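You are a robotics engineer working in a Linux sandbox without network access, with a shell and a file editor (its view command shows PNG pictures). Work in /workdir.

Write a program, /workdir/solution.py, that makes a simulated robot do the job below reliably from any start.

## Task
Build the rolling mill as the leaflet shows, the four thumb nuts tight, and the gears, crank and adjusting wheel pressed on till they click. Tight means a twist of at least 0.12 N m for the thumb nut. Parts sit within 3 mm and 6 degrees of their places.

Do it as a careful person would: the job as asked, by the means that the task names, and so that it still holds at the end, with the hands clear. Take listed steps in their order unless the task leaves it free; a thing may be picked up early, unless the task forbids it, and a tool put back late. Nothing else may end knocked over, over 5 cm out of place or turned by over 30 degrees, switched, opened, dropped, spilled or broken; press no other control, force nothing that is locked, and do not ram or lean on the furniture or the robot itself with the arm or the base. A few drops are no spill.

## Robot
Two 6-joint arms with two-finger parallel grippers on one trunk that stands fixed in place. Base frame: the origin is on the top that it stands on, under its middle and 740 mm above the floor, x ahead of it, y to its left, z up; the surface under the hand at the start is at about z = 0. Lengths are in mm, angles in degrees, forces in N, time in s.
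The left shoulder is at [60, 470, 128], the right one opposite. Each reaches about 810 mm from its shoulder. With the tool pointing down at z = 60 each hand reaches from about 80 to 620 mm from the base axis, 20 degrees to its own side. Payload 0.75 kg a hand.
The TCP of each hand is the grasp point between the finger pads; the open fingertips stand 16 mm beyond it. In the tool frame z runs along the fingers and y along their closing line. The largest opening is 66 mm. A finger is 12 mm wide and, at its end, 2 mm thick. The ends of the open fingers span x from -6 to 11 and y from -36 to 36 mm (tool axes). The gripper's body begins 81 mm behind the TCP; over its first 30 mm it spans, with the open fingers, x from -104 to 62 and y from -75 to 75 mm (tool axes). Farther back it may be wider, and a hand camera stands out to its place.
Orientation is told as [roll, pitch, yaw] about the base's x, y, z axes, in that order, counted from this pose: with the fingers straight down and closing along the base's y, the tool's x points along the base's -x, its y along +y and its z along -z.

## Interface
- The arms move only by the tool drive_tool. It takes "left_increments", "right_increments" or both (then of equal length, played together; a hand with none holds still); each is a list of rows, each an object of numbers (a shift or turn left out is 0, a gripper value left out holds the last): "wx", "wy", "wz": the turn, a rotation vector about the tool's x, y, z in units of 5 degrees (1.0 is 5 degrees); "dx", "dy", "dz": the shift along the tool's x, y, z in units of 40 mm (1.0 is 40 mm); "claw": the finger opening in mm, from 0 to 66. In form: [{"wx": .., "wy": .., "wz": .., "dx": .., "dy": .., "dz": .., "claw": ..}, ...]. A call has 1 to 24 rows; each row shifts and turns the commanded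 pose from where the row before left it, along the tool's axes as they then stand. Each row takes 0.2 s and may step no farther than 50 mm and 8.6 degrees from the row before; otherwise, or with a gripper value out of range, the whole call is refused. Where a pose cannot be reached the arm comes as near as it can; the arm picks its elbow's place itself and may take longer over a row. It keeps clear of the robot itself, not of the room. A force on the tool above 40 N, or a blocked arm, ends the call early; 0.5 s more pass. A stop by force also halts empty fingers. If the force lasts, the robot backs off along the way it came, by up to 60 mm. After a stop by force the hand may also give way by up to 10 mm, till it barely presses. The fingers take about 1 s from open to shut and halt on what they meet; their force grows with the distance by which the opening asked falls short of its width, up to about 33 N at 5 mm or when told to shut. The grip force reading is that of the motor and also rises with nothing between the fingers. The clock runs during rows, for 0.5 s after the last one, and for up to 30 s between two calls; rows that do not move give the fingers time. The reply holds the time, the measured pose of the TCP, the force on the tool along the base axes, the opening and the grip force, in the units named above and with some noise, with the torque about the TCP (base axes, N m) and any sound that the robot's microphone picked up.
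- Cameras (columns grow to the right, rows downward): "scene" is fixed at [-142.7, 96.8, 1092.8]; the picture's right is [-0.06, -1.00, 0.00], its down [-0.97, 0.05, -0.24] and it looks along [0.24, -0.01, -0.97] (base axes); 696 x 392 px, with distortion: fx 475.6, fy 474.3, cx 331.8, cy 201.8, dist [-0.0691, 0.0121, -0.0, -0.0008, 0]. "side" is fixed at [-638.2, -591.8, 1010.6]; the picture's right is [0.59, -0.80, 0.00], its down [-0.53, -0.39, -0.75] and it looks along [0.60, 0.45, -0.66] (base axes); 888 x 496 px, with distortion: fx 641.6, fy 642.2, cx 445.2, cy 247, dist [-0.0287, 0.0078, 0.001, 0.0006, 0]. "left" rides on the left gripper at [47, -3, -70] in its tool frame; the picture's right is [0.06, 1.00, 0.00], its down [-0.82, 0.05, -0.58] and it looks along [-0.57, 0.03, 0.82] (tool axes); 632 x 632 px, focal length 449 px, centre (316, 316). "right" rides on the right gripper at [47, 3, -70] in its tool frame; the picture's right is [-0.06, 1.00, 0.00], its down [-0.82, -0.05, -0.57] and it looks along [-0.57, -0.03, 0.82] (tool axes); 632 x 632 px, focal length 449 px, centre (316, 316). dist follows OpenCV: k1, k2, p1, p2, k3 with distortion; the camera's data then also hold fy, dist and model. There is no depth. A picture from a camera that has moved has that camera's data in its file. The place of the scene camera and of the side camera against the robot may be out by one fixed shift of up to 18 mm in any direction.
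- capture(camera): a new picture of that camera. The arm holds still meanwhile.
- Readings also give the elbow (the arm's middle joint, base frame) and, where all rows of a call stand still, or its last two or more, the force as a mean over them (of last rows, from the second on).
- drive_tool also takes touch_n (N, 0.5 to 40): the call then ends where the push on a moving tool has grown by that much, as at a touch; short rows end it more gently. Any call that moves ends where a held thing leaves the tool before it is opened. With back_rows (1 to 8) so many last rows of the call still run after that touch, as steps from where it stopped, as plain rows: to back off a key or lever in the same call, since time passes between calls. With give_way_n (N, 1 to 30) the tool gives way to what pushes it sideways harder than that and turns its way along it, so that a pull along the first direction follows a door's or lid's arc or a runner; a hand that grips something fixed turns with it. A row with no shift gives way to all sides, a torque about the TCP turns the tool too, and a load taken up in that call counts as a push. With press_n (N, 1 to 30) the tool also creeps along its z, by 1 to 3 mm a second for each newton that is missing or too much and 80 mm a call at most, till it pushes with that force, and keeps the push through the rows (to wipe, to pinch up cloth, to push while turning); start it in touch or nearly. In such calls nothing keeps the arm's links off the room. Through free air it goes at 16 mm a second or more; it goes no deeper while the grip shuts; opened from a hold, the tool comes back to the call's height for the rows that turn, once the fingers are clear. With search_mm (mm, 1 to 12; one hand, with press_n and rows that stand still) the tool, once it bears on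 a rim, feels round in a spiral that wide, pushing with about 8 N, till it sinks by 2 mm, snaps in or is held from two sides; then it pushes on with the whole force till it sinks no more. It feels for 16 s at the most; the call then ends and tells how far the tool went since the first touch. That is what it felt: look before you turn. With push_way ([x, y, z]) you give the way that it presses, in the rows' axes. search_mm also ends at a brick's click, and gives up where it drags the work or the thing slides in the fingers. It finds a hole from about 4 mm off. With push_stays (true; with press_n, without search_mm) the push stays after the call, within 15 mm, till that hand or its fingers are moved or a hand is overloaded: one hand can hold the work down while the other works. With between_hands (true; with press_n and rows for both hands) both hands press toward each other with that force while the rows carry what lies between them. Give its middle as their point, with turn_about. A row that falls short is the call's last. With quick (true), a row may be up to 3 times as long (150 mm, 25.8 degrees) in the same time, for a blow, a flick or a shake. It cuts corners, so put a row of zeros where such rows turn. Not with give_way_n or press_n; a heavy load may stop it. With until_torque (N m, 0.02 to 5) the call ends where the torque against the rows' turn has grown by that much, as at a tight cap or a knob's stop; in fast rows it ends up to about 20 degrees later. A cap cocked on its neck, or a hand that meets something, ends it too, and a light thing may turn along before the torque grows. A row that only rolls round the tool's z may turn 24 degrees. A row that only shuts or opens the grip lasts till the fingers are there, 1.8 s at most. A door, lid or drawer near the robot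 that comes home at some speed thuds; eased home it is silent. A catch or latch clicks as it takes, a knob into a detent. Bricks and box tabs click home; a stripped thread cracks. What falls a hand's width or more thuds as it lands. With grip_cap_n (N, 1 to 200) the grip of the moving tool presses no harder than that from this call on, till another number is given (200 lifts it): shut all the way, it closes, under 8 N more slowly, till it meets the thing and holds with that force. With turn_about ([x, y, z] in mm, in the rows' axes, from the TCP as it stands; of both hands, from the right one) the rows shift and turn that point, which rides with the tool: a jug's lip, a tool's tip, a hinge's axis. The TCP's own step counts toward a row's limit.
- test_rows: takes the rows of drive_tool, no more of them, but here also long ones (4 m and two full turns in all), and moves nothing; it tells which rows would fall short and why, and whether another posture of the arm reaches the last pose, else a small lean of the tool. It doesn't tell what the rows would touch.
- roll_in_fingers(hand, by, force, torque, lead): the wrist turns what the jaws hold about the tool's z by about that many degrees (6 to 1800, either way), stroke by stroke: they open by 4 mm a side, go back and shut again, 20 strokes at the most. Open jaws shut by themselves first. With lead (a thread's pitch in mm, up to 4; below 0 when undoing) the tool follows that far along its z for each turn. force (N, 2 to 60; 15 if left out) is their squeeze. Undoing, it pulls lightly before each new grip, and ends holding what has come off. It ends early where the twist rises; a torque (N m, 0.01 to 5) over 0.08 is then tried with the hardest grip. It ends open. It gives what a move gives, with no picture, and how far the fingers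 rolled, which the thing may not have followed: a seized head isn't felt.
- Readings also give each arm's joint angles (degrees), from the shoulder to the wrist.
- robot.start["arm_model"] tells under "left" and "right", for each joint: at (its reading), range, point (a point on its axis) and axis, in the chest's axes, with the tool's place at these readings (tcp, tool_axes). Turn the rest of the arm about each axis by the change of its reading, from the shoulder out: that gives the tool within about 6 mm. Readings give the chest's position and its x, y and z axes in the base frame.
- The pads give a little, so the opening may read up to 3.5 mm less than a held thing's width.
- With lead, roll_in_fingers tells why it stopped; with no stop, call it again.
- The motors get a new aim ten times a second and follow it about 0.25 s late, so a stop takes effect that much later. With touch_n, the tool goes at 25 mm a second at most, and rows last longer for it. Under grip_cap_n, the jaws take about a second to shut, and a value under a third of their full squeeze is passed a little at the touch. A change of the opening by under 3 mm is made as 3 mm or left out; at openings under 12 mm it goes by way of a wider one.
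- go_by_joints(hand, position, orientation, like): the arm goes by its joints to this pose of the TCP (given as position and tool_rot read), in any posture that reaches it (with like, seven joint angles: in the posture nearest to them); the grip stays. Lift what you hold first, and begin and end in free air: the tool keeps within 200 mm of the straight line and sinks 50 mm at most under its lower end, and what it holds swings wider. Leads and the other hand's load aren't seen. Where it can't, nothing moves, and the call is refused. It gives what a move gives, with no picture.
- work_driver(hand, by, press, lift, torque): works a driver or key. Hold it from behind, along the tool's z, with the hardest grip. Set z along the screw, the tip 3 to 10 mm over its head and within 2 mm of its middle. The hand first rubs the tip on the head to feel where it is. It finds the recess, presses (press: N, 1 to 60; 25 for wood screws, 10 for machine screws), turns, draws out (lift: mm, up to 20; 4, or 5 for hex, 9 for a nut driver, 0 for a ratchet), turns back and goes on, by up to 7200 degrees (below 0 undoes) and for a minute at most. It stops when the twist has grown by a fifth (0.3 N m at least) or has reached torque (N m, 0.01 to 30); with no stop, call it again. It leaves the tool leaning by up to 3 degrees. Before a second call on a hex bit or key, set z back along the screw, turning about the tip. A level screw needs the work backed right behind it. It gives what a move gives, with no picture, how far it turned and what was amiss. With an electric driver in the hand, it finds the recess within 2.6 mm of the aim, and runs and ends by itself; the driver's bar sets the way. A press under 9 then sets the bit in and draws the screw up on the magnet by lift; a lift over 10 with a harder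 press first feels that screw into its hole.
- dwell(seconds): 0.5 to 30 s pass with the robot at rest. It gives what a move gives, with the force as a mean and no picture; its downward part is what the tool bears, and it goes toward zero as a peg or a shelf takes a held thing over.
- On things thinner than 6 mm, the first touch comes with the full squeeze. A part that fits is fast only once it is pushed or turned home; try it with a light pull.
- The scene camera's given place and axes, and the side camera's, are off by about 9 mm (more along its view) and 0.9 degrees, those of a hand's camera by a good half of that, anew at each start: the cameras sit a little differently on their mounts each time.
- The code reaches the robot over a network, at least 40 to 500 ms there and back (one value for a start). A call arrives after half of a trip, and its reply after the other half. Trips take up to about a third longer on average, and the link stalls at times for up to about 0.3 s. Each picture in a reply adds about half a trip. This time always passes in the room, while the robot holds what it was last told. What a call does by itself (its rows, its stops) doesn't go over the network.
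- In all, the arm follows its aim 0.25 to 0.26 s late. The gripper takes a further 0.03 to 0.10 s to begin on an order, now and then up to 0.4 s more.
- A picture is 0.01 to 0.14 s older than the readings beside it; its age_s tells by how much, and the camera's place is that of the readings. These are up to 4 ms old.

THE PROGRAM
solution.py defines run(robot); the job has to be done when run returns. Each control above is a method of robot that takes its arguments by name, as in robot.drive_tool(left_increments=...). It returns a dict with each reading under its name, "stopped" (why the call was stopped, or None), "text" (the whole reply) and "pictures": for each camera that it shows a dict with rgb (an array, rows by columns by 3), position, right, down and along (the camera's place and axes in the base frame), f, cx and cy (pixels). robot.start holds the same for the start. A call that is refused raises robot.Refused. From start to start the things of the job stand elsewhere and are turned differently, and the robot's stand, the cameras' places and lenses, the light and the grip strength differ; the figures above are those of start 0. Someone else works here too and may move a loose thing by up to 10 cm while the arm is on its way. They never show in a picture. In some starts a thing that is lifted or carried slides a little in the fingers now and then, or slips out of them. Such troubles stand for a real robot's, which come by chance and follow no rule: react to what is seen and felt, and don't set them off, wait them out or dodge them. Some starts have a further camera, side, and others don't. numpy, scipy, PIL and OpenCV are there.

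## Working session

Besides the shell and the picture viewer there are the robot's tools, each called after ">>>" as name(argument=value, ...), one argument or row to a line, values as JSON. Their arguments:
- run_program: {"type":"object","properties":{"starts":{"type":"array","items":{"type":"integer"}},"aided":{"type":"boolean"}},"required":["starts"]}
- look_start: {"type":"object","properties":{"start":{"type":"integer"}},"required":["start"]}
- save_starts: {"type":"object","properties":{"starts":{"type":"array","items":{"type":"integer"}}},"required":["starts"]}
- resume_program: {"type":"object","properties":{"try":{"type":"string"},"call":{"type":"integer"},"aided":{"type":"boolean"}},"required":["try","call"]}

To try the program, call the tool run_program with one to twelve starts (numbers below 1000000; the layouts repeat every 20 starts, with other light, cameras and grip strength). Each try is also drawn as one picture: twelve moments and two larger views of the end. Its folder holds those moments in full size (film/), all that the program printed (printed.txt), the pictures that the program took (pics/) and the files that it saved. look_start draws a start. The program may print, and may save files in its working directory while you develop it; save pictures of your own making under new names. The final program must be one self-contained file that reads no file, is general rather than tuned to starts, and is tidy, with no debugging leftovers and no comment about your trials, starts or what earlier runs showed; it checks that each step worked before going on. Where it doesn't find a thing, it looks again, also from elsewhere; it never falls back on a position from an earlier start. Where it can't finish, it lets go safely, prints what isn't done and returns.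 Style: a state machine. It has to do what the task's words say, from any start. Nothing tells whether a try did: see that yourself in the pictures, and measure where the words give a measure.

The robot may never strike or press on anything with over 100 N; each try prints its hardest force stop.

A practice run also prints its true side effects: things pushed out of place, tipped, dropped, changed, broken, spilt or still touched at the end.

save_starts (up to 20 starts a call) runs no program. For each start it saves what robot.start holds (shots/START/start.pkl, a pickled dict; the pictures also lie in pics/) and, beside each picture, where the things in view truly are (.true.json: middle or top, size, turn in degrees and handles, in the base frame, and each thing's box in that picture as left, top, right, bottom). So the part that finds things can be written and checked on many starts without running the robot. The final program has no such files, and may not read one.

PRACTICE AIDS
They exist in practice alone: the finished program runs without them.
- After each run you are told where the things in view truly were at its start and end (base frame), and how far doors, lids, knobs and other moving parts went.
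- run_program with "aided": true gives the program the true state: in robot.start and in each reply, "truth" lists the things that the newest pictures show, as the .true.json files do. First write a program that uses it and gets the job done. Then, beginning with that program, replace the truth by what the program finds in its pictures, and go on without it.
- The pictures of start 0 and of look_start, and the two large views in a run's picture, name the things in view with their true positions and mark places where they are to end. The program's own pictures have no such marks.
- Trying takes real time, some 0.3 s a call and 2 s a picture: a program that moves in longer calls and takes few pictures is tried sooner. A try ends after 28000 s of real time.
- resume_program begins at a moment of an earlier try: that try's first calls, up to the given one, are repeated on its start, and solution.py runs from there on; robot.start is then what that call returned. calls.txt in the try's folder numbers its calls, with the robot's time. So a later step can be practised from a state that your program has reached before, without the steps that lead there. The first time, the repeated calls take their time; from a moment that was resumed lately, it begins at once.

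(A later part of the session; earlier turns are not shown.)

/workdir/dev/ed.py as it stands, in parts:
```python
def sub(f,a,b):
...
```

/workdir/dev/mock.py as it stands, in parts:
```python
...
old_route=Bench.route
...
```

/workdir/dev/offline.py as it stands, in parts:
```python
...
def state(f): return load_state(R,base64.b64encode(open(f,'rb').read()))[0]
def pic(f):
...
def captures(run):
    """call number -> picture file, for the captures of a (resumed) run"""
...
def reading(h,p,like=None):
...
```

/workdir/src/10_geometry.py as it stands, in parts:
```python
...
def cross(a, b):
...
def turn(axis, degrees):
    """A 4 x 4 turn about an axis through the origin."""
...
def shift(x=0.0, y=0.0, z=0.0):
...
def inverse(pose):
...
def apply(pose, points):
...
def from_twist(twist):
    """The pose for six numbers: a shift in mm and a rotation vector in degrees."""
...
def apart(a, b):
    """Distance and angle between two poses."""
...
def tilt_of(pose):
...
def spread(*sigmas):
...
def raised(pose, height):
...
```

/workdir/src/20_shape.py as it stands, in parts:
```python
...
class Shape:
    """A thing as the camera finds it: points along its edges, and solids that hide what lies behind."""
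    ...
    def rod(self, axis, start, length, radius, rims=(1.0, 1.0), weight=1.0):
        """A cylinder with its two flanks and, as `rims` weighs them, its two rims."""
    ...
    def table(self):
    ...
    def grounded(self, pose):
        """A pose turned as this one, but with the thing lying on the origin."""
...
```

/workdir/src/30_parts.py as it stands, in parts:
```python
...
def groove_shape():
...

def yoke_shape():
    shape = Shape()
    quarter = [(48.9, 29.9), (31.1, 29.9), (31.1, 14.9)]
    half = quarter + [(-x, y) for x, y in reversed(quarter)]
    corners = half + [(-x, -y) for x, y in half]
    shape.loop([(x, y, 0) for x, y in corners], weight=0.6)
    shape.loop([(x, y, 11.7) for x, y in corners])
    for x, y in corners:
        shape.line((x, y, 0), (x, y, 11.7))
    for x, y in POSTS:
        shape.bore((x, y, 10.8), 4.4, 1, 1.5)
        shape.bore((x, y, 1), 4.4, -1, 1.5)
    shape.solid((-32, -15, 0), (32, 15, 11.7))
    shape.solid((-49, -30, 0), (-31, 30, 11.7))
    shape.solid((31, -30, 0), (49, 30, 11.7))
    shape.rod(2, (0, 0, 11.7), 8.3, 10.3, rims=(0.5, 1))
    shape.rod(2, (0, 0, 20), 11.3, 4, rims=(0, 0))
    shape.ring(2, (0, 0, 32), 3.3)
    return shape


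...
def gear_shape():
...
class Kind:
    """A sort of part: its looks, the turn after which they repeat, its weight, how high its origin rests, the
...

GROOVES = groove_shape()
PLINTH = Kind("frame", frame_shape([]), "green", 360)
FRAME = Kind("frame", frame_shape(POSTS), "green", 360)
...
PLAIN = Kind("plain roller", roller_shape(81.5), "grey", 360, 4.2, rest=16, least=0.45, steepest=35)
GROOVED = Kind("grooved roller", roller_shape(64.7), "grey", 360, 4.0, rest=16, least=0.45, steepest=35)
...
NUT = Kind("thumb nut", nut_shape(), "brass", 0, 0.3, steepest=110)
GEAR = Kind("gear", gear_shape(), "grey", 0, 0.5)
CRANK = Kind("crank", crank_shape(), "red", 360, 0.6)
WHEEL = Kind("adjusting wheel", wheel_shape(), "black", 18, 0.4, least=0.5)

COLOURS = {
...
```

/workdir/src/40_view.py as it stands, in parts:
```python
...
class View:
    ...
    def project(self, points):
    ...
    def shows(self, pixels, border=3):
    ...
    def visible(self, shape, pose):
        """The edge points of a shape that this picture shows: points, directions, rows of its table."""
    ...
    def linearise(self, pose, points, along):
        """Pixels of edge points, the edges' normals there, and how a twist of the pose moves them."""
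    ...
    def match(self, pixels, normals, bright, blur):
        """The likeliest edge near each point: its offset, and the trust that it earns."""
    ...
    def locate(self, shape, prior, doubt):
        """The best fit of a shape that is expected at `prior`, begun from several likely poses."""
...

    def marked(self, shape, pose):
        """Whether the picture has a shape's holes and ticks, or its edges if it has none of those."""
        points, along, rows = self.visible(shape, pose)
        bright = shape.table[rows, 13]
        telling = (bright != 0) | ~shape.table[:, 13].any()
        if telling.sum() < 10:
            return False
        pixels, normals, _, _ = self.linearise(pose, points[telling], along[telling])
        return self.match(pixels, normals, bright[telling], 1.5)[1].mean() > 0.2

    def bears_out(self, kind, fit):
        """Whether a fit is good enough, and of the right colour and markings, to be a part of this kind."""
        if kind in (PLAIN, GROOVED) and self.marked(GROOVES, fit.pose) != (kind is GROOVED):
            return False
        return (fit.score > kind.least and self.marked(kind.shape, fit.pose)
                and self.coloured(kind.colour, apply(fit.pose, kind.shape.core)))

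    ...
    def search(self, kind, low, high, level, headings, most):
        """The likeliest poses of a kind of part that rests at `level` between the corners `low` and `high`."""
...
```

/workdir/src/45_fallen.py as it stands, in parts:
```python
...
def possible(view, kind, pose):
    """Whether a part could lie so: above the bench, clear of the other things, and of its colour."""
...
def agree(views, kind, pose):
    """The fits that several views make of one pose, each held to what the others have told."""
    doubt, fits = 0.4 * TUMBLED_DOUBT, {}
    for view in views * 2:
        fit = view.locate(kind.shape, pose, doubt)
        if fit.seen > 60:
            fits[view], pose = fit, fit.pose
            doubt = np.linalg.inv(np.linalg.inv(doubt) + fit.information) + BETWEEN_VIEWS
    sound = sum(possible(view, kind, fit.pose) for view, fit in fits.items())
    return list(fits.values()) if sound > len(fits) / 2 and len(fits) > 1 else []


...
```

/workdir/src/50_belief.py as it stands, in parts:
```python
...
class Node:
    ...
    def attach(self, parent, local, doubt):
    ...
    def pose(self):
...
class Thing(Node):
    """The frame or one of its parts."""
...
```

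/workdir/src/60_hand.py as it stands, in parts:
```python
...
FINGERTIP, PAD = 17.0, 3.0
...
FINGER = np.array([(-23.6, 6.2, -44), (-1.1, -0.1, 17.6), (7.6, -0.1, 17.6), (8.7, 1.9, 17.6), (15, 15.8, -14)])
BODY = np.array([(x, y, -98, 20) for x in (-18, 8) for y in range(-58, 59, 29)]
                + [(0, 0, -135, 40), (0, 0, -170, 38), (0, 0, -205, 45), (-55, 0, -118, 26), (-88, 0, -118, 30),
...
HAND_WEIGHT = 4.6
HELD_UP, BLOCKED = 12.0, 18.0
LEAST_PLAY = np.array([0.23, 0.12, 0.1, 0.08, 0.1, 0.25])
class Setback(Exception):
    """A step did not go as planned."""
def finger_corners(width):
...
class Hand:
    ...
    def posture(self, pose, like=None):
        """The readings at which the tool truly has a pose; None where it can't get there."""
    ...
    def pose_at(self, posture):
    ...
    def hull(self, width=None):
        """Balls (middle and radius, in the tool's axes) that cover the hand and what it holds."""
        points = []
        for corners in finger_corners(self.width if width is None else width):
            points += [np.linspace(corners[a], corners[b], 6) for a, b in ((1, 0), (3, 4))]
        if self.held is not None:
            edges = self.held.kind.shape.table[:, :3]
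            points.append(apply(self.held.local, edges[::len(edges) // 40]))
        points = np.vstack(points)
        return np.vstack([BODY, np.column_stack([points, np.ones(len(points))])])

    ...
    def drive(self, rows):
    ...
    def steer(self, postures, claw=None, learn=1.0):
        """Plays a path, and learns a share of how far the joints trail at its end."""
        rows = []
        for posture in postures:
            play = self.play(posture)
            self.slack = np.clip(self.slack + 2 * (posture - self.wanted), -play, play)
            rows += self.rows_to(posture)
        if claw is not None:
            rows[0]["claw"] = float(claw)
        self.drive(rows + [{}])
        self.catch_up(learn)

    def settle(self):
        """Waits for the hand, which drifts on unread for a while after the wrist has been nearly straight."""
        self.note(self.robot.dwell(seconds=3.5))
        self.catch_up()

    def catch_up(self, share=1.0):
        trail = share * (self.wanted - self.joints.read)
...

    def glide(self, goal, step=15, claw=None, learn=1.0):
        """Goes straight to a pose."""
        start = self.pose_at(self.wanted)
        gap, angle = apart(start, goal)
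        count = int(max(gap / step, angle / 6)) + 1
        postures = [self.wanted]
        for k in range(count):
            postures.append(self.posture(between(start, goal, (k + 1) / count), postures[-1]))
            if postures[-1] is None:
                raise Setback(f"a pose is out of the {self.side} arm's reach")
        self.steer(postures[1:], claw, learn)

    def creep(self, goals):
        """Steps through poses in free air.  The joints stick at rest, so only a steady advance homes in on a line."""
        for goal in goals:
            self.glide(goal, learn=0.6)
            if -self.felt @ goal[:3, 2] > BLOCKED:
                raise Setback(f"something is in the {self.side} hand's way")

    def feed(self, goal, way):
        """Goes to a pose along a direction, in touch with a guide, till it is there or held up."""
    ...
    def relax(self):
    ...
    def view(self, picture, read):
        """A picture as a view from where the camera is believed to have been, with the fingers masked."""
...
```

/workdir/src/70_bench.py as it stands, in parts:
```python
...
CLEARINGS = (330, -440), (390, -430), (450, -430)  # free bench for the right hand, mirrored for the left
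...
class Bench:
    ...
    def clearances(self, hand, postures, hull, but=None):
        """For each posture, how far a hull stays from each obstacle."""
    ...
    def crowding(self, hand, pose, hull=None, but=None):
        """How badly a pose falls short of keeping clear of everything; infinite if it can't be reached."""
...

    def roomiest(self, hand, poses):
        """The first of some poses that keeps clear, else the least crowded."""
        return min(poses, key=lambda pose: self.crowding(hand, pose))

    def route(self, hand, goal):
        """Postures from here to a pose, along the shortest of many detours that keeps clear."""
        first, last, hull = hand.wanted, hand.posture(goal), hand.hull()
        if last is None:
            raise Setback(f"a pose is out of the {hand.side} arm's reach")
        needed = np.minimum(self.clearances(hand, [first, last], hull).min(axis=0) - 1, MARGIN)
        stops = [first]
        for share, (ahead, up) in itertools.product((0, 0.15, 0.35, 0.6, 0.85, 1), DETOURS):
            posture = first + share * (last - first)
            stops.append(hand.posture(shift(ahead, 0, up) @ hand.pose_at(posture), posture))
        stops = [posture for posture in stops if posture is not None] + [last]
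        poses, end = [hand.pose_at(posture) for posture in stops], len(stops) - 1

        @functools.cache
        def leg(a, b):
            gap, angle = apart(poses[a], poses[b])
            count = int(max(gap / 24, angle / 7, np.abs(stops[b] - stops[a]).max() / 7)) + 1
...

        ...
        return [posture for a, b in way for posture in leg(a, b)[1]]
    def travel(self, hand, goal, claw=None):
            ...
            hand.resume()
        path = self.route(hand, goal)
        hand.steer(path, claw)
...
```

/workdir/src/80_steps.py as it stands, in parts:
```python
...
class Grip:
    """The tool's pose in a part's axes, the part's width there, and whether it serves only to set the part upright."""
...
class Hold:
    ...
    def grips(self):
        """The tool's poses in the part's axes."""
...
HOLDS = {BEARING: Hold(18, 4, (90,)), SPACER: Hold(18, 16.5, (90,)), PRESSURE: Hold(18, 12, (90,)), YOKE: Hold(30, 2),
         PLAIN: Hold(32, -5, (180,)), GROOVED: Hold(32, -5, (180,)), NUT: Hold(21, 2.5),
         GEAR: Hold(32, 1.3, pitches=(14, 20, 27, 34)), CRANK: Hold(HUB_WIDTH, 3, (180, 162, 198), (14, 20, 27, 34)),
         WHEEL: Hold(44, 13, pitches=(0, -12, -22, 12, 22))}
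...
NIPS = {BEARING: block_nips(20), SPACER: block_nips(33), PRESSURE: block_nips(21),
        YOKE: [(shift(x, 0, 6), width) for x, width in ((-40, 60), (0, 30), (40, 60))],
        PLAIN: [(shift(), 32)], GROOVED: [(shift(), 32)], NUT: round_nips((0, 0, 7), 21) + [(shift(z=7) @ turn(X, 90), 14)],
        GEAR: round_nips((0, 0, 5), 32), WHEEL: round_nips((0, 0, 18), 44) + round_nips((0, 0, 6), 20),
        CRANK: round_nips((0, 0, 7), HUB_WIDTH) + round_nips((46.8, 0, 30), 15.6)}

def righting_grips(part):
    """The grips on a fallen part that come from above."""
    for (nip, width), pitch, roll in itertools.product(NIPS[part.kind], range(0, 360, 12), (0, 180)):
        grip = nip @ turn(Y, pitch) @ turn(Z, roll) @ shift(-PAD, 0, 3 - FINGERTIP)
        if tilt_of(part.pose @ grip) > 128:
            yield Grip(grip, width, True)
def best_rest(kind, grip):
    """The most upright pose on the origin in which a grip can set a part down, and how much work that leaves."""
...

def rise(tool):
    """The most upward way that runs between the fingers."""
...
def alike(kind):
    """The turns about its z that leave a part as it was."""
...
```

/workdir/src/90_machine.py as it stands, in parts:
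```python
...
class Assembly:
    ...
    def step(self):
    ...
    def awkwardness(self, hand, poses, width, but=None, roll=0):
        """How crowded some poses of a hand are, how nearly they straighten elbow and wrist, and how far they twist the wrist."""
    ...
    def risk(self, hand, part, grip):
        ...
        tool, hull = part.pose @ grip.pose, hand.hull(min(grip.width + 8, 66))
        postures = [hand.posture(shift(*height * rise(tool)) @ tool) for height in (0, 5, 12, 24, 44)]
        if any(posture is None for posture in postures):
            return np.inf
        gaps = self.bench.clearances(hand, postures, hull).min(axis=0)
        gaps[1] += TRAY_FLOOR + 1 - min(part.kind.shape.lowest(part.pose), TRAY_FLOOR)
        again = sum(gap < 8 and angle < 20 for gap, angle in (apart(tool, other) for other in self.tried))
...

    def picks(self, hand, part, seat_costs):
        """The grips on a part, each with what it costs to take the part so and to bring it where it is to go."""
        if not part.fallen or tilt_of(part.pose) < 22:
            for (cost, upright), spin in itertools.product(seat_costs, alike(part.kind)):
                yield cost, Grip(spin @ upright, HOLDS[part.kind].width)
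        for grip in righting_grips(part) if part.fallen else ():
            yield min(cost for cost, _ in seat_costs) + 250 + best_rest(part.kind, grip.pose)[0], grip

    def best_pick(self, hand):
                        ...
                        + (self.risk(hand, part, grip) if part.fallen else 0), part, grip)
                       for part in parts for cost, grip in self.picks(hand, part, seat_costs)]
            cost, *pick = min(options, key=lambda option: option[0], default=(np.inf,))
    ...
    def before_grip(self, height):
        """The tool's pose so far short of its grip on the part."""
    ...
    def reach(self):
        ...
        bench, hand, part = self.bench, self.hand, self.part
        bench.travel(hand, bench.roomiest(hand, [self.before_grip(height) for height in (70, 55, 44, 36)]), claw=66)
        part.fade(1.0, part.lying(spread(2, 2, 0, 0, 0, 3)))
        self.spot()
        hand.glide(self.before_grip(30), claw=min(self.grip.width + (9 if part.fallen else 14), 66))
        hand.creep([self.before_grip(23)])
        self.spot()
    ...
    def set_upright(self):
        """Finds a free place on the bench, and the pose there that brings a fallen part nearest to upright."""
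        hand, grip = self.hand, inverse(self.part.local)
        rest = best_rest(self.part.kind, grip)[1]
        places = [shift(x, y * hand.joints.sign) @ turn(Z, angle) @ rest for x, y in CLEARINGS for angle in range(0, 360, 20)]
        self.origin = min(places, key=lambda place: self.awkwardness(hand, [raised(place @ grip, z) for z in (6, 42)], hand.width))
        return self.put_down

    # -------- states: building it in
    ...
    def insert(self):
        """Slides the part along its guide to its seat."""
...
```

```bash
cd /workdir; grep -E "admit|tray|roller" runs/033_start72/log.txt | head -40 | cut -c1-160; echo; grep -E "admit" runs/030_start72/log.txt | head -20 | cut -c1-160; for s in 60 61 64 66 69 74 78; do grep -E "admit.*roller" runs/033_start$s/log.txt; done
```

```text
[   5   23]    admit frame 0.66 2026 [180.26  46.23   0.  ] -117.3
[  15  105]    admit thumb nut 0.80  331 [   4.28 -315.24    6.05] -114.1
[  15  105]    admit thumb nut 0.79  330 [   4.21 -263.45    6.12] -114.8
[  15  105]    admit thumb nut 0.77  332 [   4.16 -211.7     6.17] -113.9
[  15  105]    admit crank 0.72  617 [  56.03 -177.43    6.03] -89.1
[  15  106]    admit thumb nut 0.73  338 [   3.18 -159.75    6.2 ] -114.0
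[  15  106]    admit adjusting wheel 0.67  754 [ 115.56 -300.23    6.1 ] -107.5
[  15  106]    admit plain roller 0.54  607 [ 250.28 -225.43   22.24] -89.6
[  15  106]    tray found
[  17  121]    sight r plain roller True 0.51  651 [ 1.73  1.12  0.43  0.05 -0.08 -0.52] 
[  17  127]    admit gear 0.59  569 [ 120.2  -229.62    5.97] -113.9
[  17  127]    admit gear 0.57  581 [ 120.5  -163.65    6.01] -113.9
[  19  135]    sight r plain roller True 0.56  658 [ 0.77  0.06  0.47  0.02 -0.03 -0.06] 
[  21  146]    sight r plain roller True 0.46  269 [ 0.55 -0.08 -0.14 -0.02 -0.01 -0.09] 
[  37  232]    admit yoke 0.80 1261 [236.9  261.98   5.88] -85.3
[  37  232]    admit spacer bearing 0.81  642 [156.58 254.04   5.75] -85.0
[  37  232]    admit pressure block 0.80  540 [160.25 203.33   5.78] -85.3
[  37  232]    admit bottom bearing 0.79  598 [151.49 307.01   5.89] -85.0
[  37  232]    admit bottom bearing 0.78  636 [ 66.79 299.68   5.84] -85.1
[  37  232]    admit spacer bearing 0.75  677 [ 71.81 247.09   5.69] -85.3
[  37  232]    admit pressure block 0.75  576 [ 75.77 196.49   5.94] -85.0
[  37  232]    tray found
[  40  243]    sight r plain roller True 0.54  270 [ 0.41 -0.02 -0.36 -0.03 -0.04 -0.07] 
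[  42  318]    sight r plain roller True 0.64  303 [ 0.19  0.25 -0.22 -0.   -0.07 -0.06] 
[  48  401]    sight r plain roller True 0.39  399 [-0.02  0.25 -0.12  0.01  0.09  0.03] 
[  50  444]    sight r plain roller True 0.60  768 [ 0.68  0.33 -0.13  0.03 -0.28 -0.02] 
[  77  664]   EXAMINED bottom bearing admitted
[  77  673]   examine grooved roller at [ 87. 195.  72.] tilt 24 head -82 TRUE off [-164.  433.   50.] tilt 90
[  83  760]   EXAMINED grooved roller refused
[  85  788]   examine grooved roller at [267. 273.  17.] tilt 10 head 95 TRUE off [ 16. 511.  -5.] tilt 90
[  91  858]   EXAMINED grooved roller refused
[  91  859]   examine grooved roller at [340.  93.  17.] tilt 30 head 89 TRUE off [ 89. 331.  -5.] tilt 90
[  93  873]    sight l plain roller True 0.64  344 [-0.15  0.52 -1.39 -0.    0.19  0.07] alt 0.64
[  97  919]   EXAMINED grooved roller refused
[  99  936]   examine grooved roller at [ 67. 167.  34.] tilt 21 head -176 TRUE off [-184.  405.   12.] tilt 90
[ 105  999]   EXAMINED grooved roller refused
[ 107 1020]   examine grooved roller at [268. 291.  13.] tilt 15 head 95 TRUE off [ 17. 529.  -9.] tilt 90
[ 113 1064]   EXAMINED grooved roller refused
[ 113 1064]   examine grooved roller at [245. 331.  28.] tilt 11 head 5 TRUE off [ -6. 569.   6.] tilt 90
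[ 120 1109]   EXAMINED grooved roller refused

[   5   44]    admit frame 0.59 1987 [175.39  27.35  -0.01] -117.1
[  19  188]    admit thumb nut 0.79  338 [   3.95 -321.87    6.14] -114.7
[  19  188]    admit thumb nut 0.79  335 [   3.72 -269.78    6.2 ] -114.8
[  19  188]    admit crank 0.73  628 [  57.08 -183.43    6.2 ] -88.9
[  19  188]    admit thumb nut 0.78  343 [   2.58 -165.34    6.22] -114.1
[  19  188]    admit thumb nut 0.74  337 [   2.93 -217.42    6.24] -114.0
[  19  188]    admit adjusting wheel 0.63  677 [ 116.19 -306.62    6.17] -107.4
[  19  188]    admit grooved roller 0.59  572 [ 250.99 -231.26   22.05] -89.3
[  19  188]    admit gear 0.57  326 [ 118.63 -167.76    6.01] -113.9
[  19  188]    admit plain roller 0.50  636 [ 186.28 -231.69   22.3 ] -88.9
[  21  209]    admit gear 0.59  566 [ 120.49 -235.5     6.02] -113.9
[  37  324]    admit yoke 0.80 1269 [238.92 256.75   6.37] -85.2
[  37  324]    admit spacer bearing 0.82  648 [159.11 249.33   6.35] -85.1
[  37  324]    admit pressure block 0.83  545 [163.49 197.67   6.19] -84.9
[  37  324]    admit bottom bearing 0.79  600 [154.77 301.57   6.35] -85.1
[  37  324]    admit spacer bearing 0.78  681 [ 74.5  241.89   6.14] -85.0
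[  37  324]    admit bottom bearing 0.76  638 [ 69.92 294.24   6.22] -85.1
[  37  324]    admit pressure block 0.75  579 [ 78.62 190.37   6.12] -85.2
[1378 5052]    admit adjusting wheel 0.76  832 [ 209.94 -317.      7.85] -179.1
[  15   87]    admit grooved roller 0.60  584 [ 275.25 -244.85   22.05] -96.0
[  15   87]    admit plain roller 0.54  644 [ 210.88 -237.84   21.96] -96.0
[  17  104]    admit plain roller 0.66  638 [ 222.27 -220.1    21.92] -90.1
[  17  104]    admit grooved roller 0.67  577 [ 286.62 -220.01   22.07] -90.1
[  21  130]    admit grooved roller 0.55  625 [ 283.04 -208.77   21.81] -88.0
[  21  130]    admit plain roller 0.54  679 [ 217.92 -211.     21.52] -88.2
[  19   85]    admit grooved roller 0.70  566 [ 289.72 -244.96   22.04] -93.8
[  19   85]    admit plain roller 0.68  627 [ 225.24 -240.66   21.81] -93.7
[  13  101]    admit plain roller 0.62  641 [ 201.72 -242.06   22.  ] -98.8
[  15  120]    admit grooved roller 0.69  597 [ 266.26 -254.67   21.86] -99.6
[  21  128]    admit grooved roller 0.63  609 [ 278.92 -225.32   21.9 ] -92.5
[  21  128]    admit plain roller 0.56  700 [ 214.07 -222.42   21.63] -92.5
[  15   71]    admit grooved roller 0.67  587 [ 258.75 -223.52   22.01] -88.9
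[  15   72]    admit plain roller 0.60  655 [ 193.94 -224.89   21.98] -88.8
```

```bash
cd /workdir; python3 dev/mont.py 2>&1 | head -5; python3 - <<'E'
import cv2,numpy as np
a=[cv2.imread('/workdir/runs/033_start72/v%04d.jpg'%n) for n in (15,17)]
cv2.imwrite('/tmp/o.jpg',np.hstack(a))
E
```

```text
Traceback (most recent call last):
  File "/workdir/dev/mont.py", line 3, in <module>
    out,cols,sc=sys.argv[1],int(sys.argv[2]),float(sys.argv[3])
                ~~~~~~~~^^^
IndexError: list index out of range
```

View /tmp/o.jpg

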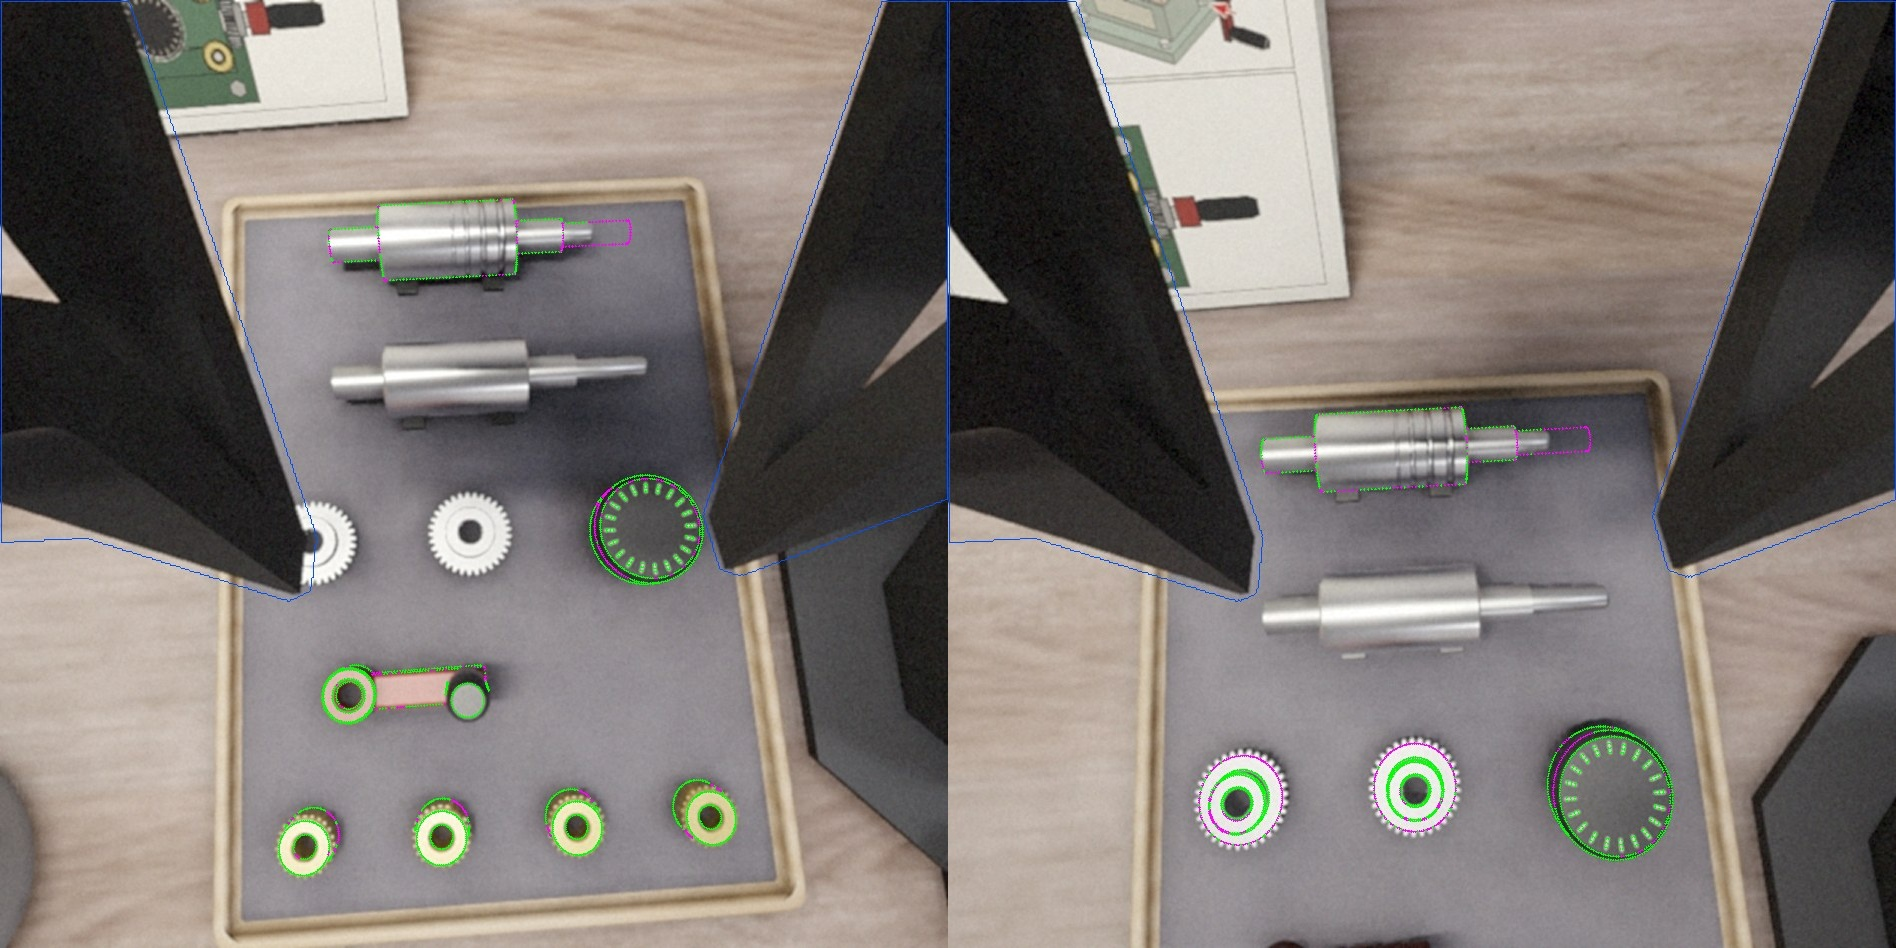

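```bash
cd /workdir; cat > dev/t_groove.py <<'E'
import sys; sys.path.insert(0,'/workdir/dev')
from offline import *
import re
STUB=Shape(); STUB.rod(0,(67,0,0),14.5,5,rims=(0,1))
def trust(v,shape,pose):
    P,A,rows=v.visible(shape,pose)
    if len(P)<10: return np.nan
    px,n,_,_=v.linearise(pose,P,A); return v.match(px,n,shape.table[rows,13],1.5)[1].mean()
def ripple(v,pose):
    eye=v.eye(pose); a0=np.arctan2(eye[2],eye[1]); a=a0+np.radians(np.arange(-50,51,5.)); x=np.arange(-26,26.1,.5)
    P=np.stack(np.broadcast_arrays(x[:,None],15.9*np.cos(a),15.9*np.sin(a)),-1); px=v.project(apply(pose,P)).astype(np.float32)
    if v.shows(px).mean()<.95: return np.nan,np.nan
    g=np.sqrt(cv2.remap(v.rgb.astype(np.float32).mean(2),px[...,0],px[...,1],cv2.INTER_LINEAR)+10)
    r=g-cv2.GaussianBlur(g,(1,0),sigmaX=0.1,sigmaY=5); r=cv2.blur(r,(5,1))
    e=np.sqrt((r**2).mean(1)); return e[x>0].mean(),e[x<-2].mean()
out=[]
for run in sorted(glob.glob('/workdir/runs/03[023]_start*'))[int(sys.argv[1])::2]:
    fs=sorted(glob.glob(run+'/s*_choose.bin'))
    if not fs: continue
    m=state(fs[0]); b=m.bench; h=b.hands['right']; C=captures(run); n0=int(re.search(r's(\d+)_',fs[0])[1])
    rs=[t for t in b.things if t.kind in(PLAIN,GROOVED)]
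    if len(rs)==1: rs[0].kind=GROOVED; p=Thing(b.belief,PLAIN); p.attach(None,rs[0].pose@shift(0,-64.5,0),np.eye(6)); rs.append(p)
    for c,f in sorted(C.items()):
        if c<13 or c>min(n0,23) or 'right' not in f: continue
        p=pic(f); q=reading(h,p,np.array([70,0,110,0,70,0])); h.width=66; v=h.view(p,q)
        for t in rs:
            fit=v.locate(t.kind.shape,t.pose,spread(4,4,2,.5,.5,2))
            if fit.seen<400 or fit.score<.4: continue
            a,bb=ripple(v,fit.pose)
            print(run[-11:],c,t.kind.name[:5],'%.2f %4.0f'%(fit.score,fit.seen),'groove %.2f stub %.2f'%(trust(v,GROOVES,fit.pose),trust(v,STUB,fit.pose)),'ripple %.3f %.3f ratio %.1f'%(a,bb,a/bb),flush=True)
E
(OMP_NUM_THREADS=1 python3 dev/t_groove.py 0 > /tmp/g0.txt 2>&1 &  OMP_NUM_THREADS=1 python3 dev/t_groove.py 1 > /tmp/g1.txt 2>&1; wait); cat /tmp/g0.txt /tmp/g1.txt > /tmp/g.txt; python3 - <<'E'
import numpy as np
L=[l.split() for l in open('/tmp/g.txt') if 'groove ' in l]
for k in ('groov','plain'):
    a=np.array([[float(l[i]) for i in (3,6,8,10,11,13)] for l in L if l[2]==k]); print(k,len(a)); print(np.nanpercentile(a,[0,2,10,50,90,98,100],axis=0).round(2))
E
grep -v "groove " /tmp/g.txt | head
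```

```text
groov 70
[[5.500e-01 1.500e-01 0.000e+00 2.600e-01 2.000e-02 7.000e+00]
 [5.600e-01 1.800e-01 0.000e+00 2.800e-01 2.000e-02 7.640e+00]
 [5.900e-01 2.700e-01 0.000e+00 3.500e-01 3.000e-02 8.590e+00]
 [6.400e-01 4.000e-01 2.000e-02 4.600e-01 4.000e-02 1.165e+01]
 [6.900e-01 5.400e-01 7.000e-02 6.100e-01 6.000e-02 1.723e+01]
 [7.100e-01 6.200e-01 1.200e-01 8.100e-01 8.000e-02 2.385e+01]
 [7.500e-01 6.700e-01 1.600e-01 9.500e-01 1.000e-01 2.930e+01]]
plain 80
[[0.45 0.   0.42 0.02 0.02 0.7 ]
 [0.47 0.   0.44 0.02 0.02 0.74]
 [0.5  0.   0.48 0.02 0.02 0.9 ]
 [0.57 0.01 0.58 0.04 0.03 1.2 ]
 [0.67 0.02 0.66 0.05 0.04 1.4 ]
 [0.69 0.02 0.69 0.08 0.06 1.92]
 [0.7  0.02 0.72 0.09 0.07 2.2 ]]
```

```bash
cd /workdir; cat runs/03[023]_start*/log.txt | grep -E "admit " | awk '{k=$5; if($6 !~ /^[0-9]/){k=k" "$6; s=$7}else s=$6; if ($1!="["){k=$4; if($5 !~ /^[0-9]/){k=k" "$5; s=$6}else s=$5}; print k, s}' | python3 -c "
import sys,collections,numpy as np
d=collections.defaultdict(list)
for l in sys.stdin:
    *k,s=l.split()
    try: d[' '.join(k)].append(float(s))
    except: pass
for k,v in d.items(): print(k,len(v),np.percentile(v,[0,10,50,90]).round(2))
"; for d in runs/03[023]_start*; do echo -n "$(grep -E 'admit gear' $d/log.txt | head -2 | awk '{printf "%s:%s ",$2,$6}') | "; done; grep -h "sight r gear" runs/03[023]_start*/log.txt | awk '$2<25{print $8,$9}' | sort -n | head -30 | tr '\n' ';'
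```

```text
frame 32 [0.59 0.62 0.69 0.72]
crank 20 [0.69 0.71 0.73 0.75]
thumb nut 131 [0.66 0.72 0.76 0.8 ]
grooved roller 30 [0.55 0.59 0.64 0.68]
adjusting wheel 33 [0.51 0.55 0.67 0.73]
plain roller 32 [0.5  0.53 0.58 0.67]
gear 67 [0.55 0.57 0.67 0.71]
yoke 32 [0.7  0.72 0.77 0.8 ]
spacer bearing 65 [0.72 0.77 0.81 0.83]
bottom bearing 64 [0.71 0.73 0.77 0.8 ]
pressure block 65 [0.68 0.72 0.78 0.82]
21:0.55 21:0.56  | 17:0.70 17:0.69  | 17:0.70 17:0.69  | 19:0.71 19:0.68  | 19:0.84 19:0.82  | 17:0.68 17:0.68  | 13:0.71 13:0.69  | 19:0.57 21:0.59  | 19:0.66 19:0.64  | 17:0.68 17:0.64  | 17:0.65 19:0.64  | 13:0.62 13:0.60  | 21:0.57 21:0.57  | 17:0.71 17:0.69  | 17:0.71 17:0.70  | 19:0.71 19:0.68  | 19:0.84 19:0.83  | 17:0.68 17:0.65  | 13:0.71 13:0.69  | 17:0.58 17:0.57  | 19:0.69 19:0.64  | 17:0.69 17:0.64  | 17:0.64 17:0.66  | 13:0.62 13:0.61  | 21:0.56 21:0.56  | 17:0.72 17:0.69  | 19:0.71 19:0.67  | 19:0.84 19:0.84  | 13:0.69 13:0.68  | 17:0.59 17:0.57  | 19:0.66 19:0.65  | 15:0.62 15:0.62  | 0.51 473;0.51 474;0.53 542;0.54 550;0.55 501;0.55 566;0.56 501;0.56 561;0.58 578;0.61 489;0.62 500;0.62 564;0.62 590;0.63 285;0.63 482;0.63 590;0.63 606;0.64 329;0.64 494;0.64 518;0.64 566;0.64 576;0.64 583;0.64 589;0.64 591;0.64 615;0.65 550;0.65 576;0.65 577;0.65 577;
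```

```bash
cd /workdir; cp -r src src_033; cat dev/ed.py; cat dev/mock.py; cat src/10_geometry.py | sed -n 1,90p | grep -n "^def \|\"\"\"" ; grep -n "def grounded" -A8 src/20_shape.py
```

```text
def sub(f,a,b):
    import glob
    f=glob.glob('/workdir/src/'+f+'*')[0] if f[:2].isdigit() else '/workdir/'+f
    s=open(f).read(); assert s.count(a)==1,(f,s.count(a),a); open(f,'w').write(s.replace(a,b))
"""dry run on a kinematic mock: reach, clearance and code errors on all layouts"""
import glob,json,sys,time
exec(''.join(open(f).read()+'\n\n' for f in sorted(glob.glob('/workdir/src/*.py'))))
np.set_printoptions(precision=1,suppress=True,linewidth=200)
import pickle
DBG={'last':{'t':0,'left_wrist_force':0,'right_wrist_force':0}}
def log(*a): pass
NAMES={k.name:k for k in STOCK}
def layout(n):
    seen={}
    for f in sorted(glob.glob(f'/workdir/shots/{n}/pics/*.true.json')):
        for t in json.load(open(f))['things']: seen[(t['name'],tuple(t['centre']))]=t
    out=[]; gears=[]
    for t in seen.values():
        x,y,_=t['centre']
        if t['name']=='mill frame': out.append((FRAME,shift(x,y,0)@turn(Z,t['yaw'])))
        else:
            k=NAMES[t['name']]; yaw=t['yaw']
            if k in(PLAIN,GROOVED): yaw=(yaw%90)-180 if (yaw%90)>45 else (yaw%90)-90; T=shift(x,y,22)@turn(Z,yaw)@shift(-15 if k is PLAIN else -6)
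            else: T=shift(x,y,6)@turn(Z,yaw)
            out.append((k,T))
            if k is GEAR: gears.append(T)
    g=max(gears,key=lambda T:T[1,3]); ref=inverse(shift(154.1,-167.4,6)@turn(Z,-96.5))
    out+=[(CRANK,g@ref@shift(91.1,-174.5,6)@turn(Z,-96.5)),(WHEEL,g@ref@shift(134.5,-304.3,6))]
    return out
class Robot:
    Refused=type('Refused',(Exception,),{})
    def __init__(s,n): s.start=pickle.load(open(f'/workdir/shots/{n}/start.pkl','rb')); s.n=0
    def reply(s,text=''):
        s.n+=1; r={'stopped':None,'text':text+'heard: click'}
        for side,h in s.m.bench.hands.items():
            q=h.wanted; T=h.joints.place(q)
            r[side+'_joint angles']=np.insert(q,2,0); r[side+'_position']=T[:3,3]; r[side+'_tool_rot']=Rotation.from_matrix((T@DOWNWARD)[:3,:3]).as_euler('xyz',degrees=True)
            r[side+'_wrist_force']=r[side+'_wrist_torque']=[0,0,0]; r[side+'_grip_width']=s.w.get(side,66)
        return r
    w={}
    def drive_tool(s,**k):
        for side in('left','right'):
            for row in k.get(side+'_increments',[]):
                if 'claw' in row: s.w[side]=row['claw'] or HOLDS[s.m.part.kind].width
        return s.reply()
    def dwell(s,**k): return s.reply()
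    def go_by_joints(s,**k): return s.reply()
    def roll_in_fingers(s,**k): return s.reply('the twist rose tight')
Bench.view=lambda s,h,shot=None:None
Hand.photo=lambda s:(None,None)
Bench.sight=lambda s,*a,**k:True
old_route=Bench.route
def route(s,hand,goal):
    p=old_route(s,hand,goal); c=s.clearances(hand,p,hand.hull()); e=s.clearances(hand,[hand.wanted,p[-1]],hand.hull()).min(0)
    short=np.minimum(e-1,MARGIN)-c.min(0)
    if c.min()<7: NOTES.append('route %s %s col%d gap %.0f (ends %.0f)'%(M.state,M.step.kind.name[:6] if M.steps else '',c.min(0).argmin(),c.min(),e[c.min(0).argmin()]))
    return p
Bench.route=route
if __name__=='__main__':
  verbose='-v' in sys.argv
  for n in [int(a) for a in sys.argv[1:] if a!='-v'] or range(20):
    r=Robot(n); M=r.m=Assembly(r); b=M.bench; NOTES=[]; t0=time.time(); M.state='park'
    for k,T in layout(n): b.things.append(Thing(b.belief,k)); b.things[-1].local=T
    b.frame=[t for t in b.things if t.kind is FRAME][0]
    for h in b.hands.values(): b.park(h)
    M.hand=b.hands['left']; st=M.choose; minq3=180
    while st:
        M.state=st.__name__; h=M.hand; minq3=min(minq3,h.wanted[2])
        if M.state in('grasp','release','screw'):
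            c=b.clearances(h,[h.wanted],h.hull(HOLDS[M.part.kind].width+(14 if M.state=='grasp' else 10))[:len(BODY)+24],M.part)[0]
            c[1]+=6
            if verbose: print(' ',M.state,M.step.kind.name,h.side,'q',h.wanted.round(0),'gap %.1f col %d'%(c.min(),c.argmin()),'body %.0f'%b.clearances(h,[h.wanted],BODY)[0].min())
            elif c.min()<(-2.5 if M.state=='release' else 2) or c[2:5].min()<7: NOTES.append('%s %s gap %.1f col%d'%(M.state,M.step.kind.name[:6],c.min(),c.argmin()))
        if M.state=='grasp' and M.part.kind in(GEAR,CRANK,WHEEL): NOTES.append('%s%.0f'%(M.part.kind.name[0],np.degrees(np.arccos(-M.grip.pose[2,2]))))
        if M.state=='insert' and M.step.manner=='press' and M.part.kind is not WHEEL: NOTES.append('q45 %.0f %.0f'%tuple(h.wanted[3:5]))
        if M.state=='stroke':
            sw=tuple(map(int,M.sweep(h)))
            if sw!=(-160,160) or h.rolled>-100: NOTES.append('sweep %s from %.0f'%(sw,h.rolled))
            M.part.local=M.seat; M.fast=True; st=M.release
        try: st=st()
        except Setback as e: NOTES.append('SETBACK %s %s %s'%(M.state,M.step.kind.name,e)); break
    print(n,b.frame.pose[:2,3],'%.0f'%heading(b.frame.pose),'calls',r.n,'q3 %.0f'%minq3,'%.0fs'%(time.time()-t0),NOTES,flush=True)
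6:def dot(a, b):
10:def cross(a, b):
14:def size(v):
18:def unit(v):
22:def turn(axis, degrees):
23:    """A 4 x 4 turn about an axis through the origin."""
29:def shift(x=0.0, y=0.0, z=0.0):
35:def inverse(pose):
42:def apply(pose, points):
46:def from_twist(twist):
47:    """The pose for six numbers: a shift in mm and a rotation vector in degrees."""
51:def to_twist(pose):
55:def apart(a, b):
56:    """Distance and angle between two poses."""
61:def between(a, b, share):
65:def heading(pose):
69:def tilt_of(pose):
73:def wrapped(degrees, period=360.0):
77:def spread(*sigmas):
81:def carried(pose):
82:    """Takes a small twist in the axes of `pose` to the same motion in its parent's axes."""
87:def raised(pose, height):
102:    def grounded(self, pose):
103-        """A pose turned as this one, but with the thing lying on the origin."""
104-        return shift(*-apply(pose, self.middle)[:2], -self.lowest(pose)) @ pose
105-
106-    def outline(self, eye):
107-        """The edge points that `eye` could see: points, directions, and their rows of the table."""
108-        points, along, outward = self.table[:, 0:3], self.table[:, 3:6], self.table[:, 6:9]
109-        radius, side = self.table[:, 9:10], self.table[:, 10:11]
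110-        sight = eye - points
```

```bash
cd /workdir; (OMP_NUM_THREADS=1 python3 dev/mock.py 0 1 2 3 4 5 6 7 8 9 > /tmp/m_old0.txt 2>&1 & OMP_NUM_THREADS=1 python3 dev/mock.py 10 11 12 13 14 15 16 17 18 19 > /tmp/m_old1.txt 2>&1; wait); cat > /tmp/e.py <<'E'
exec(open('/workdir/dev/ed.py').read())
# finger roots
sub('60','''BODY = np.array(''','''# Balls (middle and radius) that cover a finger's wide root, and the gripper's body with its camera.
ROOT = np.array([(x, radius, z, radius) for far, z, radius in ((-8, -30, 11), (-11, -55, 16), (-15, -76, 20)) for x in (far, 7)])
BODY = np.array(''')
sub('60','''        points = []
        for corners in finger_corners(self.width if width is None else width):
''','''        width, points = self.width if width is None else width, []
        roots = [(ROOT + [0, width / 2, 0, 0]) * [1, side, 1, 1] for side in (-1, 1)]
        for corners in finger_corners(width):
''')
sub('60','np.vstack([BODY, np.column_stack(','np.vstack([BODY, *roots, np.column_stack(')
sub('60','HELD_UP, BLOCKED = 12.0, 18.0','HELD_UP, BLOCKED = 12.0, 18.0  # N\nFAR_SHORT = 16.0')
sub('60','''        self.drive(rows + [{}])
        self.catch_up(learn)
''','''        self.drive(rows + [{}])
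        if learn and apart(self.pose_at(self.wanted), self.tool.pose)[0] > FAR_SHORT:
            raise self.blocked()
        self.catch_up(learn)

    def blocked(self):
        self.relax()
        return Setback(f"something is in the {self.side} hand's way")
''')
sub('60','''                raise Setback(f"something is in the {self.side} hand's way")

    def feed''','''                raise self.blocked()

    def feed''')
# routes for the opening that the hand will have
sub('70','''    def roomiest(self, hand, poses):
        """The first of some poses that keeps clear, else the least crowded."""
        return min(poses, key=lambda pose: self.crowding(hand, pose))

    def route(self, hand, goal):''','''    def roomiest(self, hand, poses, claw=None):
        """The first of some poses that keeps clear, else the least crowded."""
        return min(poses, key=lambda pose: self.crowding(hand, pose, hand.hull(claw)))

    def route(self, hand, goal, claw=None):''')
sub('70','hand.wanted, hand.posture(goal), hand.hull()','hand.wanted, hand.posture(goal), hand.hull(claw)')
sub('70','path = self.route(hand, goal)','path = self.route(hand, goal, claw)')
sub('90','for height in (70, 55, 44, 36)]), claw=66)','for height in (70, 55, 44, 36)], 66), 66)')
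sub('90','''        hand.glide(self.before_grip(30), claw=min(self.grip.width + (9 if part.fallen else 14), 66))
''','''        hand.grip(min(self.grip.width + (9 if part.fallen else 14), 66))
        hand.glide(self.before_grip(30), step=8)
''')
sub('60','def glide(self, goal, step=15, claw=None, learn=1.0):','def glide(self, goal, step=15, learn=1.0):')
sub('60','self.steer(postures[1:], claw, learn)','self.steer(postures[1:], learn=learn)')
sub('90','''        postures = [hand.posture(shift(*height * rise(tool)) @ tool) for height in (0, 5, 12, 24, 44)]
        if any(posture is None for posture in postures):
            return np.inf
        gaps = self.bench.clearances(hand, postures, hull).min(axis=0)
''','''        postures = [hand.posture(shift(*height * rise(tool)) @ tool) for height in (0, 5, 12, 24, 40, 55, 70)]
        if any(posture is None for posture in postures):
            return np.inf
        gaps = np.minimum(self.bench.clearances(hand, postures, hull).min(axis=0),
                          self.bench.clearances(hand, postures[-3:], hand.hull(66)).max(axis=0))
''')
# righting with a look ahead
sub('90','''    def picks(self, hand, part, seat_costs):
        """The grips on a part, each with what it costs to take the part so and to bring it where it is to go."""
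        if not part.fallen or tilt_of(part.pose) < 22:
            for (cost, upright), spin in itertools.product(seat_costs, alike(part.kind)):
                yield cost, Grip(spin @ upright, HOLDS[part.kind].width)
        for grip in righting_grips(part) if part.fallen else ():
            yield min(cost for cost, _ in seat_costs) + 250 + best_rest(part.kind, grip.pose)[0], grip
''','''    def picks(self, pose, fallen, seat_costs):
        """The grips on the step's part as it lies, each with what it costs to bring the part where it is to go."""
        kind, detour = self.step.kind, min(cost for cost, _ in seat_costs) + 250 + 500 * len(self.tried)
        if not fallen or tilt_of(pose) < 22:
            for spin, (cost, upright) in itertools.product(alike(kind), seat_costs):
                yield cost, Grip(spin @ upright, HOLDS[kind].width)
        for grip in righting_grips(kind, pose) if fallen else ():
            yield detour + best_rest(kind, grip.pose)[0], grip
''')
sub('90','self.picks(hand, part, seat_costs)]','self.picks(part.pose, part.fallen, seat_costs)]')
sub('80','''def righting_grips(part):
    """The grips on a fallen part that come from above."""
    for (nip, width), pitch, roll in itertools.product(NIPS[part.kind], range(0, 360, 12), (0, 180)):
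        grip = nip @ turn(Y, pitch) @ turn(Z, roll) @ shift(-PAD, 0, 3 - FINGERTIP)
        if tilt_of(part.pose @ grip) > 128:''','''def righting_grips(kind, pose):
    """The grips on a fallen part that come from above."""
    for (nip, width), pitch, roll in itertools.product(NIPS[kind], range(0, 360, 12), (0, 180)):
        grip = nip @ turn(Y, pitch) @ turn(Z, roll) @ shift(-PAD, 0, 3 - FINGERTIP)
        if tilt_of(pose @ grip) > 128:''')
sub('80','''def rise(tool):''','''def toppled(kind, pose):
    """The pose into which a part tips when it is let go: with its steepest axis upright."""
    axis = max([*pose[:3, :3].T, *-pose[:3, :3].T], key=lambda axis: axis[2])
    return kind.shape.grounded(from_twist(np.r_[0, 0, 0, np.degrees(cross(axis, Z))]) @ pose)


def rise(tool):''')
sub('90','''        """Finds a free place on the bench, and the pose there that brings a fallen part nearest to upright."""
        hand, grip = self.hand, inverse(self.part.local)
        rest = best_rest(self.part.kind, grip)[1]
        places = [shift(x, y * hand.joints.sign) @ turn(Z, angle) @ rest for x, y in CLEARINGS for angle in range(0, 360, 20)]
        self.origin = min(places, key=lambda place: self.awkwardness(hand, [raised(place @ grip, z) for z in (6, 42)], hand.width))
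        return self.put_down
''','''        """Finds a free place where a fallen part can be set down nearer to upright, and be taken again with ease."""
        hand, kind, grip = self.hand, self.part.kind, inverse(self.part.local)
        rest = best_rest(kind, grip)[1]
        lying = toppled(kind, rest)
        picks = self.picks(lying, True, [(0, upright) for upright in HOLDS[kind].grips()])
        sequels = sorted(picks, key=lambda pick: pick[0])[:10]

        def cost(place):
            again = min(later + self.awkwardness(hand, [raised(place @ lying @ other.pose, 20)], 66) for later, other in sequels)
            return again + self.awkwardness(hand, [raised(place @ rest @ grip, z) for z in (6, 42)], hand.width)

        places = [shift(x, y * hand.joints.sign) @ turn(Z, angle) for x, y in CLEARINGS for angle in range(0, 360, 20)]
        self.origin = min(places, key=cost) @ rest
        return self.put_down
''')
# the rollers' own features
sub('30','''def yoke_shape():''','''def stub_shape():
    shape = Shape()
    shape.rod(0, (67, 0, 0), 14.5, 5, rims=(0, 1))
    return shape


def yoke_shape():''')
sub('30','GROOVES = groove_shape()\n','')
sub('30','''GEAR = Kind("gear", gear_shape(), "grey", 0, 0.5)''','''GEAR = Kind("gear", gear_shape(), "grey", 0, 0.5, least=0.5)''')
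sub('30','18, 0.4, least=0.5)\n','''18, 0.4, least=0.47)
TOKENS = {GROOVED: (groove_shape(), 0.07), PLAIN: (stub_shape(), 0.3)}  # what tells the rollers apart, and the score it needs
''')
sub('40','def marked(self, shape, pose):','def marked(self, shape, pose, least=0.2):')
sub('40','[1].mean() > 0.2\n','[1].mean() > least\n')
sub('40','''    def bears_out(self, kind, fit):
        """Whether a fit is good enough, and of the right colour and markings, to be a part of this kind."""
        if kind in (PLAIN, GROOVED) and self.marked(GROOVES, fit.pose) != (kind is GROOVED):
            return False
        return (fit.score > kind.least and self.marked(kind.shape, fit.pose)
''','''    def tells(self, kind, pose):
        """Whether a roller shows its own features and not the other one's; any other part passes."""
        return kind not in TOKENS or all(self.marked(shape, pose, least) == (other is kind)
                                         for other, (shape, least) in TOKENS.items())

    def bears_out(self, kind, fit):
        """Whether a fit is good enough, and of the right colour and markings, to be a part of this kind."""
        return (fit.score > kind.least and self.marked(kind.shape, fit.pose) and self.tells(kind, fit.pose)
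''')
sub('45','''    sound = sum(possible(view, kind, fit.pose) for view, fit in fits.items())
    return list(fits.values()) if sound > len(fits) / 2 and len(fits) > 1 else []''','''    sound = sum(possible(view, kind, fit.pose) for view, fit in fits.items()) > max(len(fits) / 2, 1)
    return list(fits.values()) if sound and any(view.tells(kind, fit.pose) for view, fit in fits.items()) else []''')
sub('dev/mock.py','def route(s,hand,goal):\n    p=old_route(s,hand,goal);','def route(s,hand,goal,claw=None):\n    p=old_route(s,hand,goal,claw);')
sub('dev/mock.py','[:len(BODY)+24]','[:len(BODY)+36]')
E
python3 /tmp/e.py; grep -n "claw" src/*.py | grep glide; (OMP_NUM_THREADS=1 python3 dev/mock.py 0 1 2 3 4 5 6 7 8 9 > /tmp/m_new0.txt 2>&1 & OMP_NUM_THREADS=1 python3 dev/mock.py 10 11 12 13 14 15 16 17 18 19 > /tmp/m_new1.txt 2>&1; wait); cat /tmp/m_old0.txt /tmp/m_old1.txt | cut -c1-330 | head -6; echo; cat /tmp/m_new0.txt /tmp/m_new1.txt | cut -c1-500 | head -6
```

```text
The rolling mill is built.
0 [129.  60.] -80 calls 529 q3 23 19s ['route reach bottom col0 gap 2 (ends 2)', 'sweep (-160, 40) from -139', 'sweep (-60, 160) from -46', 'g14', 'q45 -44 -57', 'g14', 'q45 -46 -50', 'c14', 'q45 -44 -57', 'a12']
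The rolling mill is built.
1 [203.  16.] -117 calls 528 q3 42 18s ['g14', 'q45 28 -59', 'g14', 'q45 44 -56', 'c14', 'q45 28 -59', 'a0']
The rolling mill is built.
2 [174.  17.] -99 calls 528 q3 46 20s ['g20', 'q45 -26 -49', 'g14', 'q45 6 -52', 'c14', 'q45 -12 -59', 'a0']

The rolling mill is built.
0 [129.  60.] -80 calls 549 q3 23 21s ['route reach bottom col0 gap 2 (ends 2)', 'sweep (-160, 40) from -139', 'sweep (-60, 160) from -46', 'g14', 'q45 -44 -57', 'g14', 'q45 -29 -51', 'c14', 'q45 -44 -57', 'a12']
The rolling mill is built.
1 [203.  16.] -117 calls 546 q3 42 28s ['g14', 'q45 28 -59', 'g14', 'q45 44 -56', 'c14', 'q45 28 -59', 'a0']
The rolling mill is built.
2 [174.  17.] -99 calls 545 q3 46 24s ['g20', 'q45 -26 -49', 'g14', 'q45 6 -52', 'c14', 'q45 -12 -59', 'a0']
```

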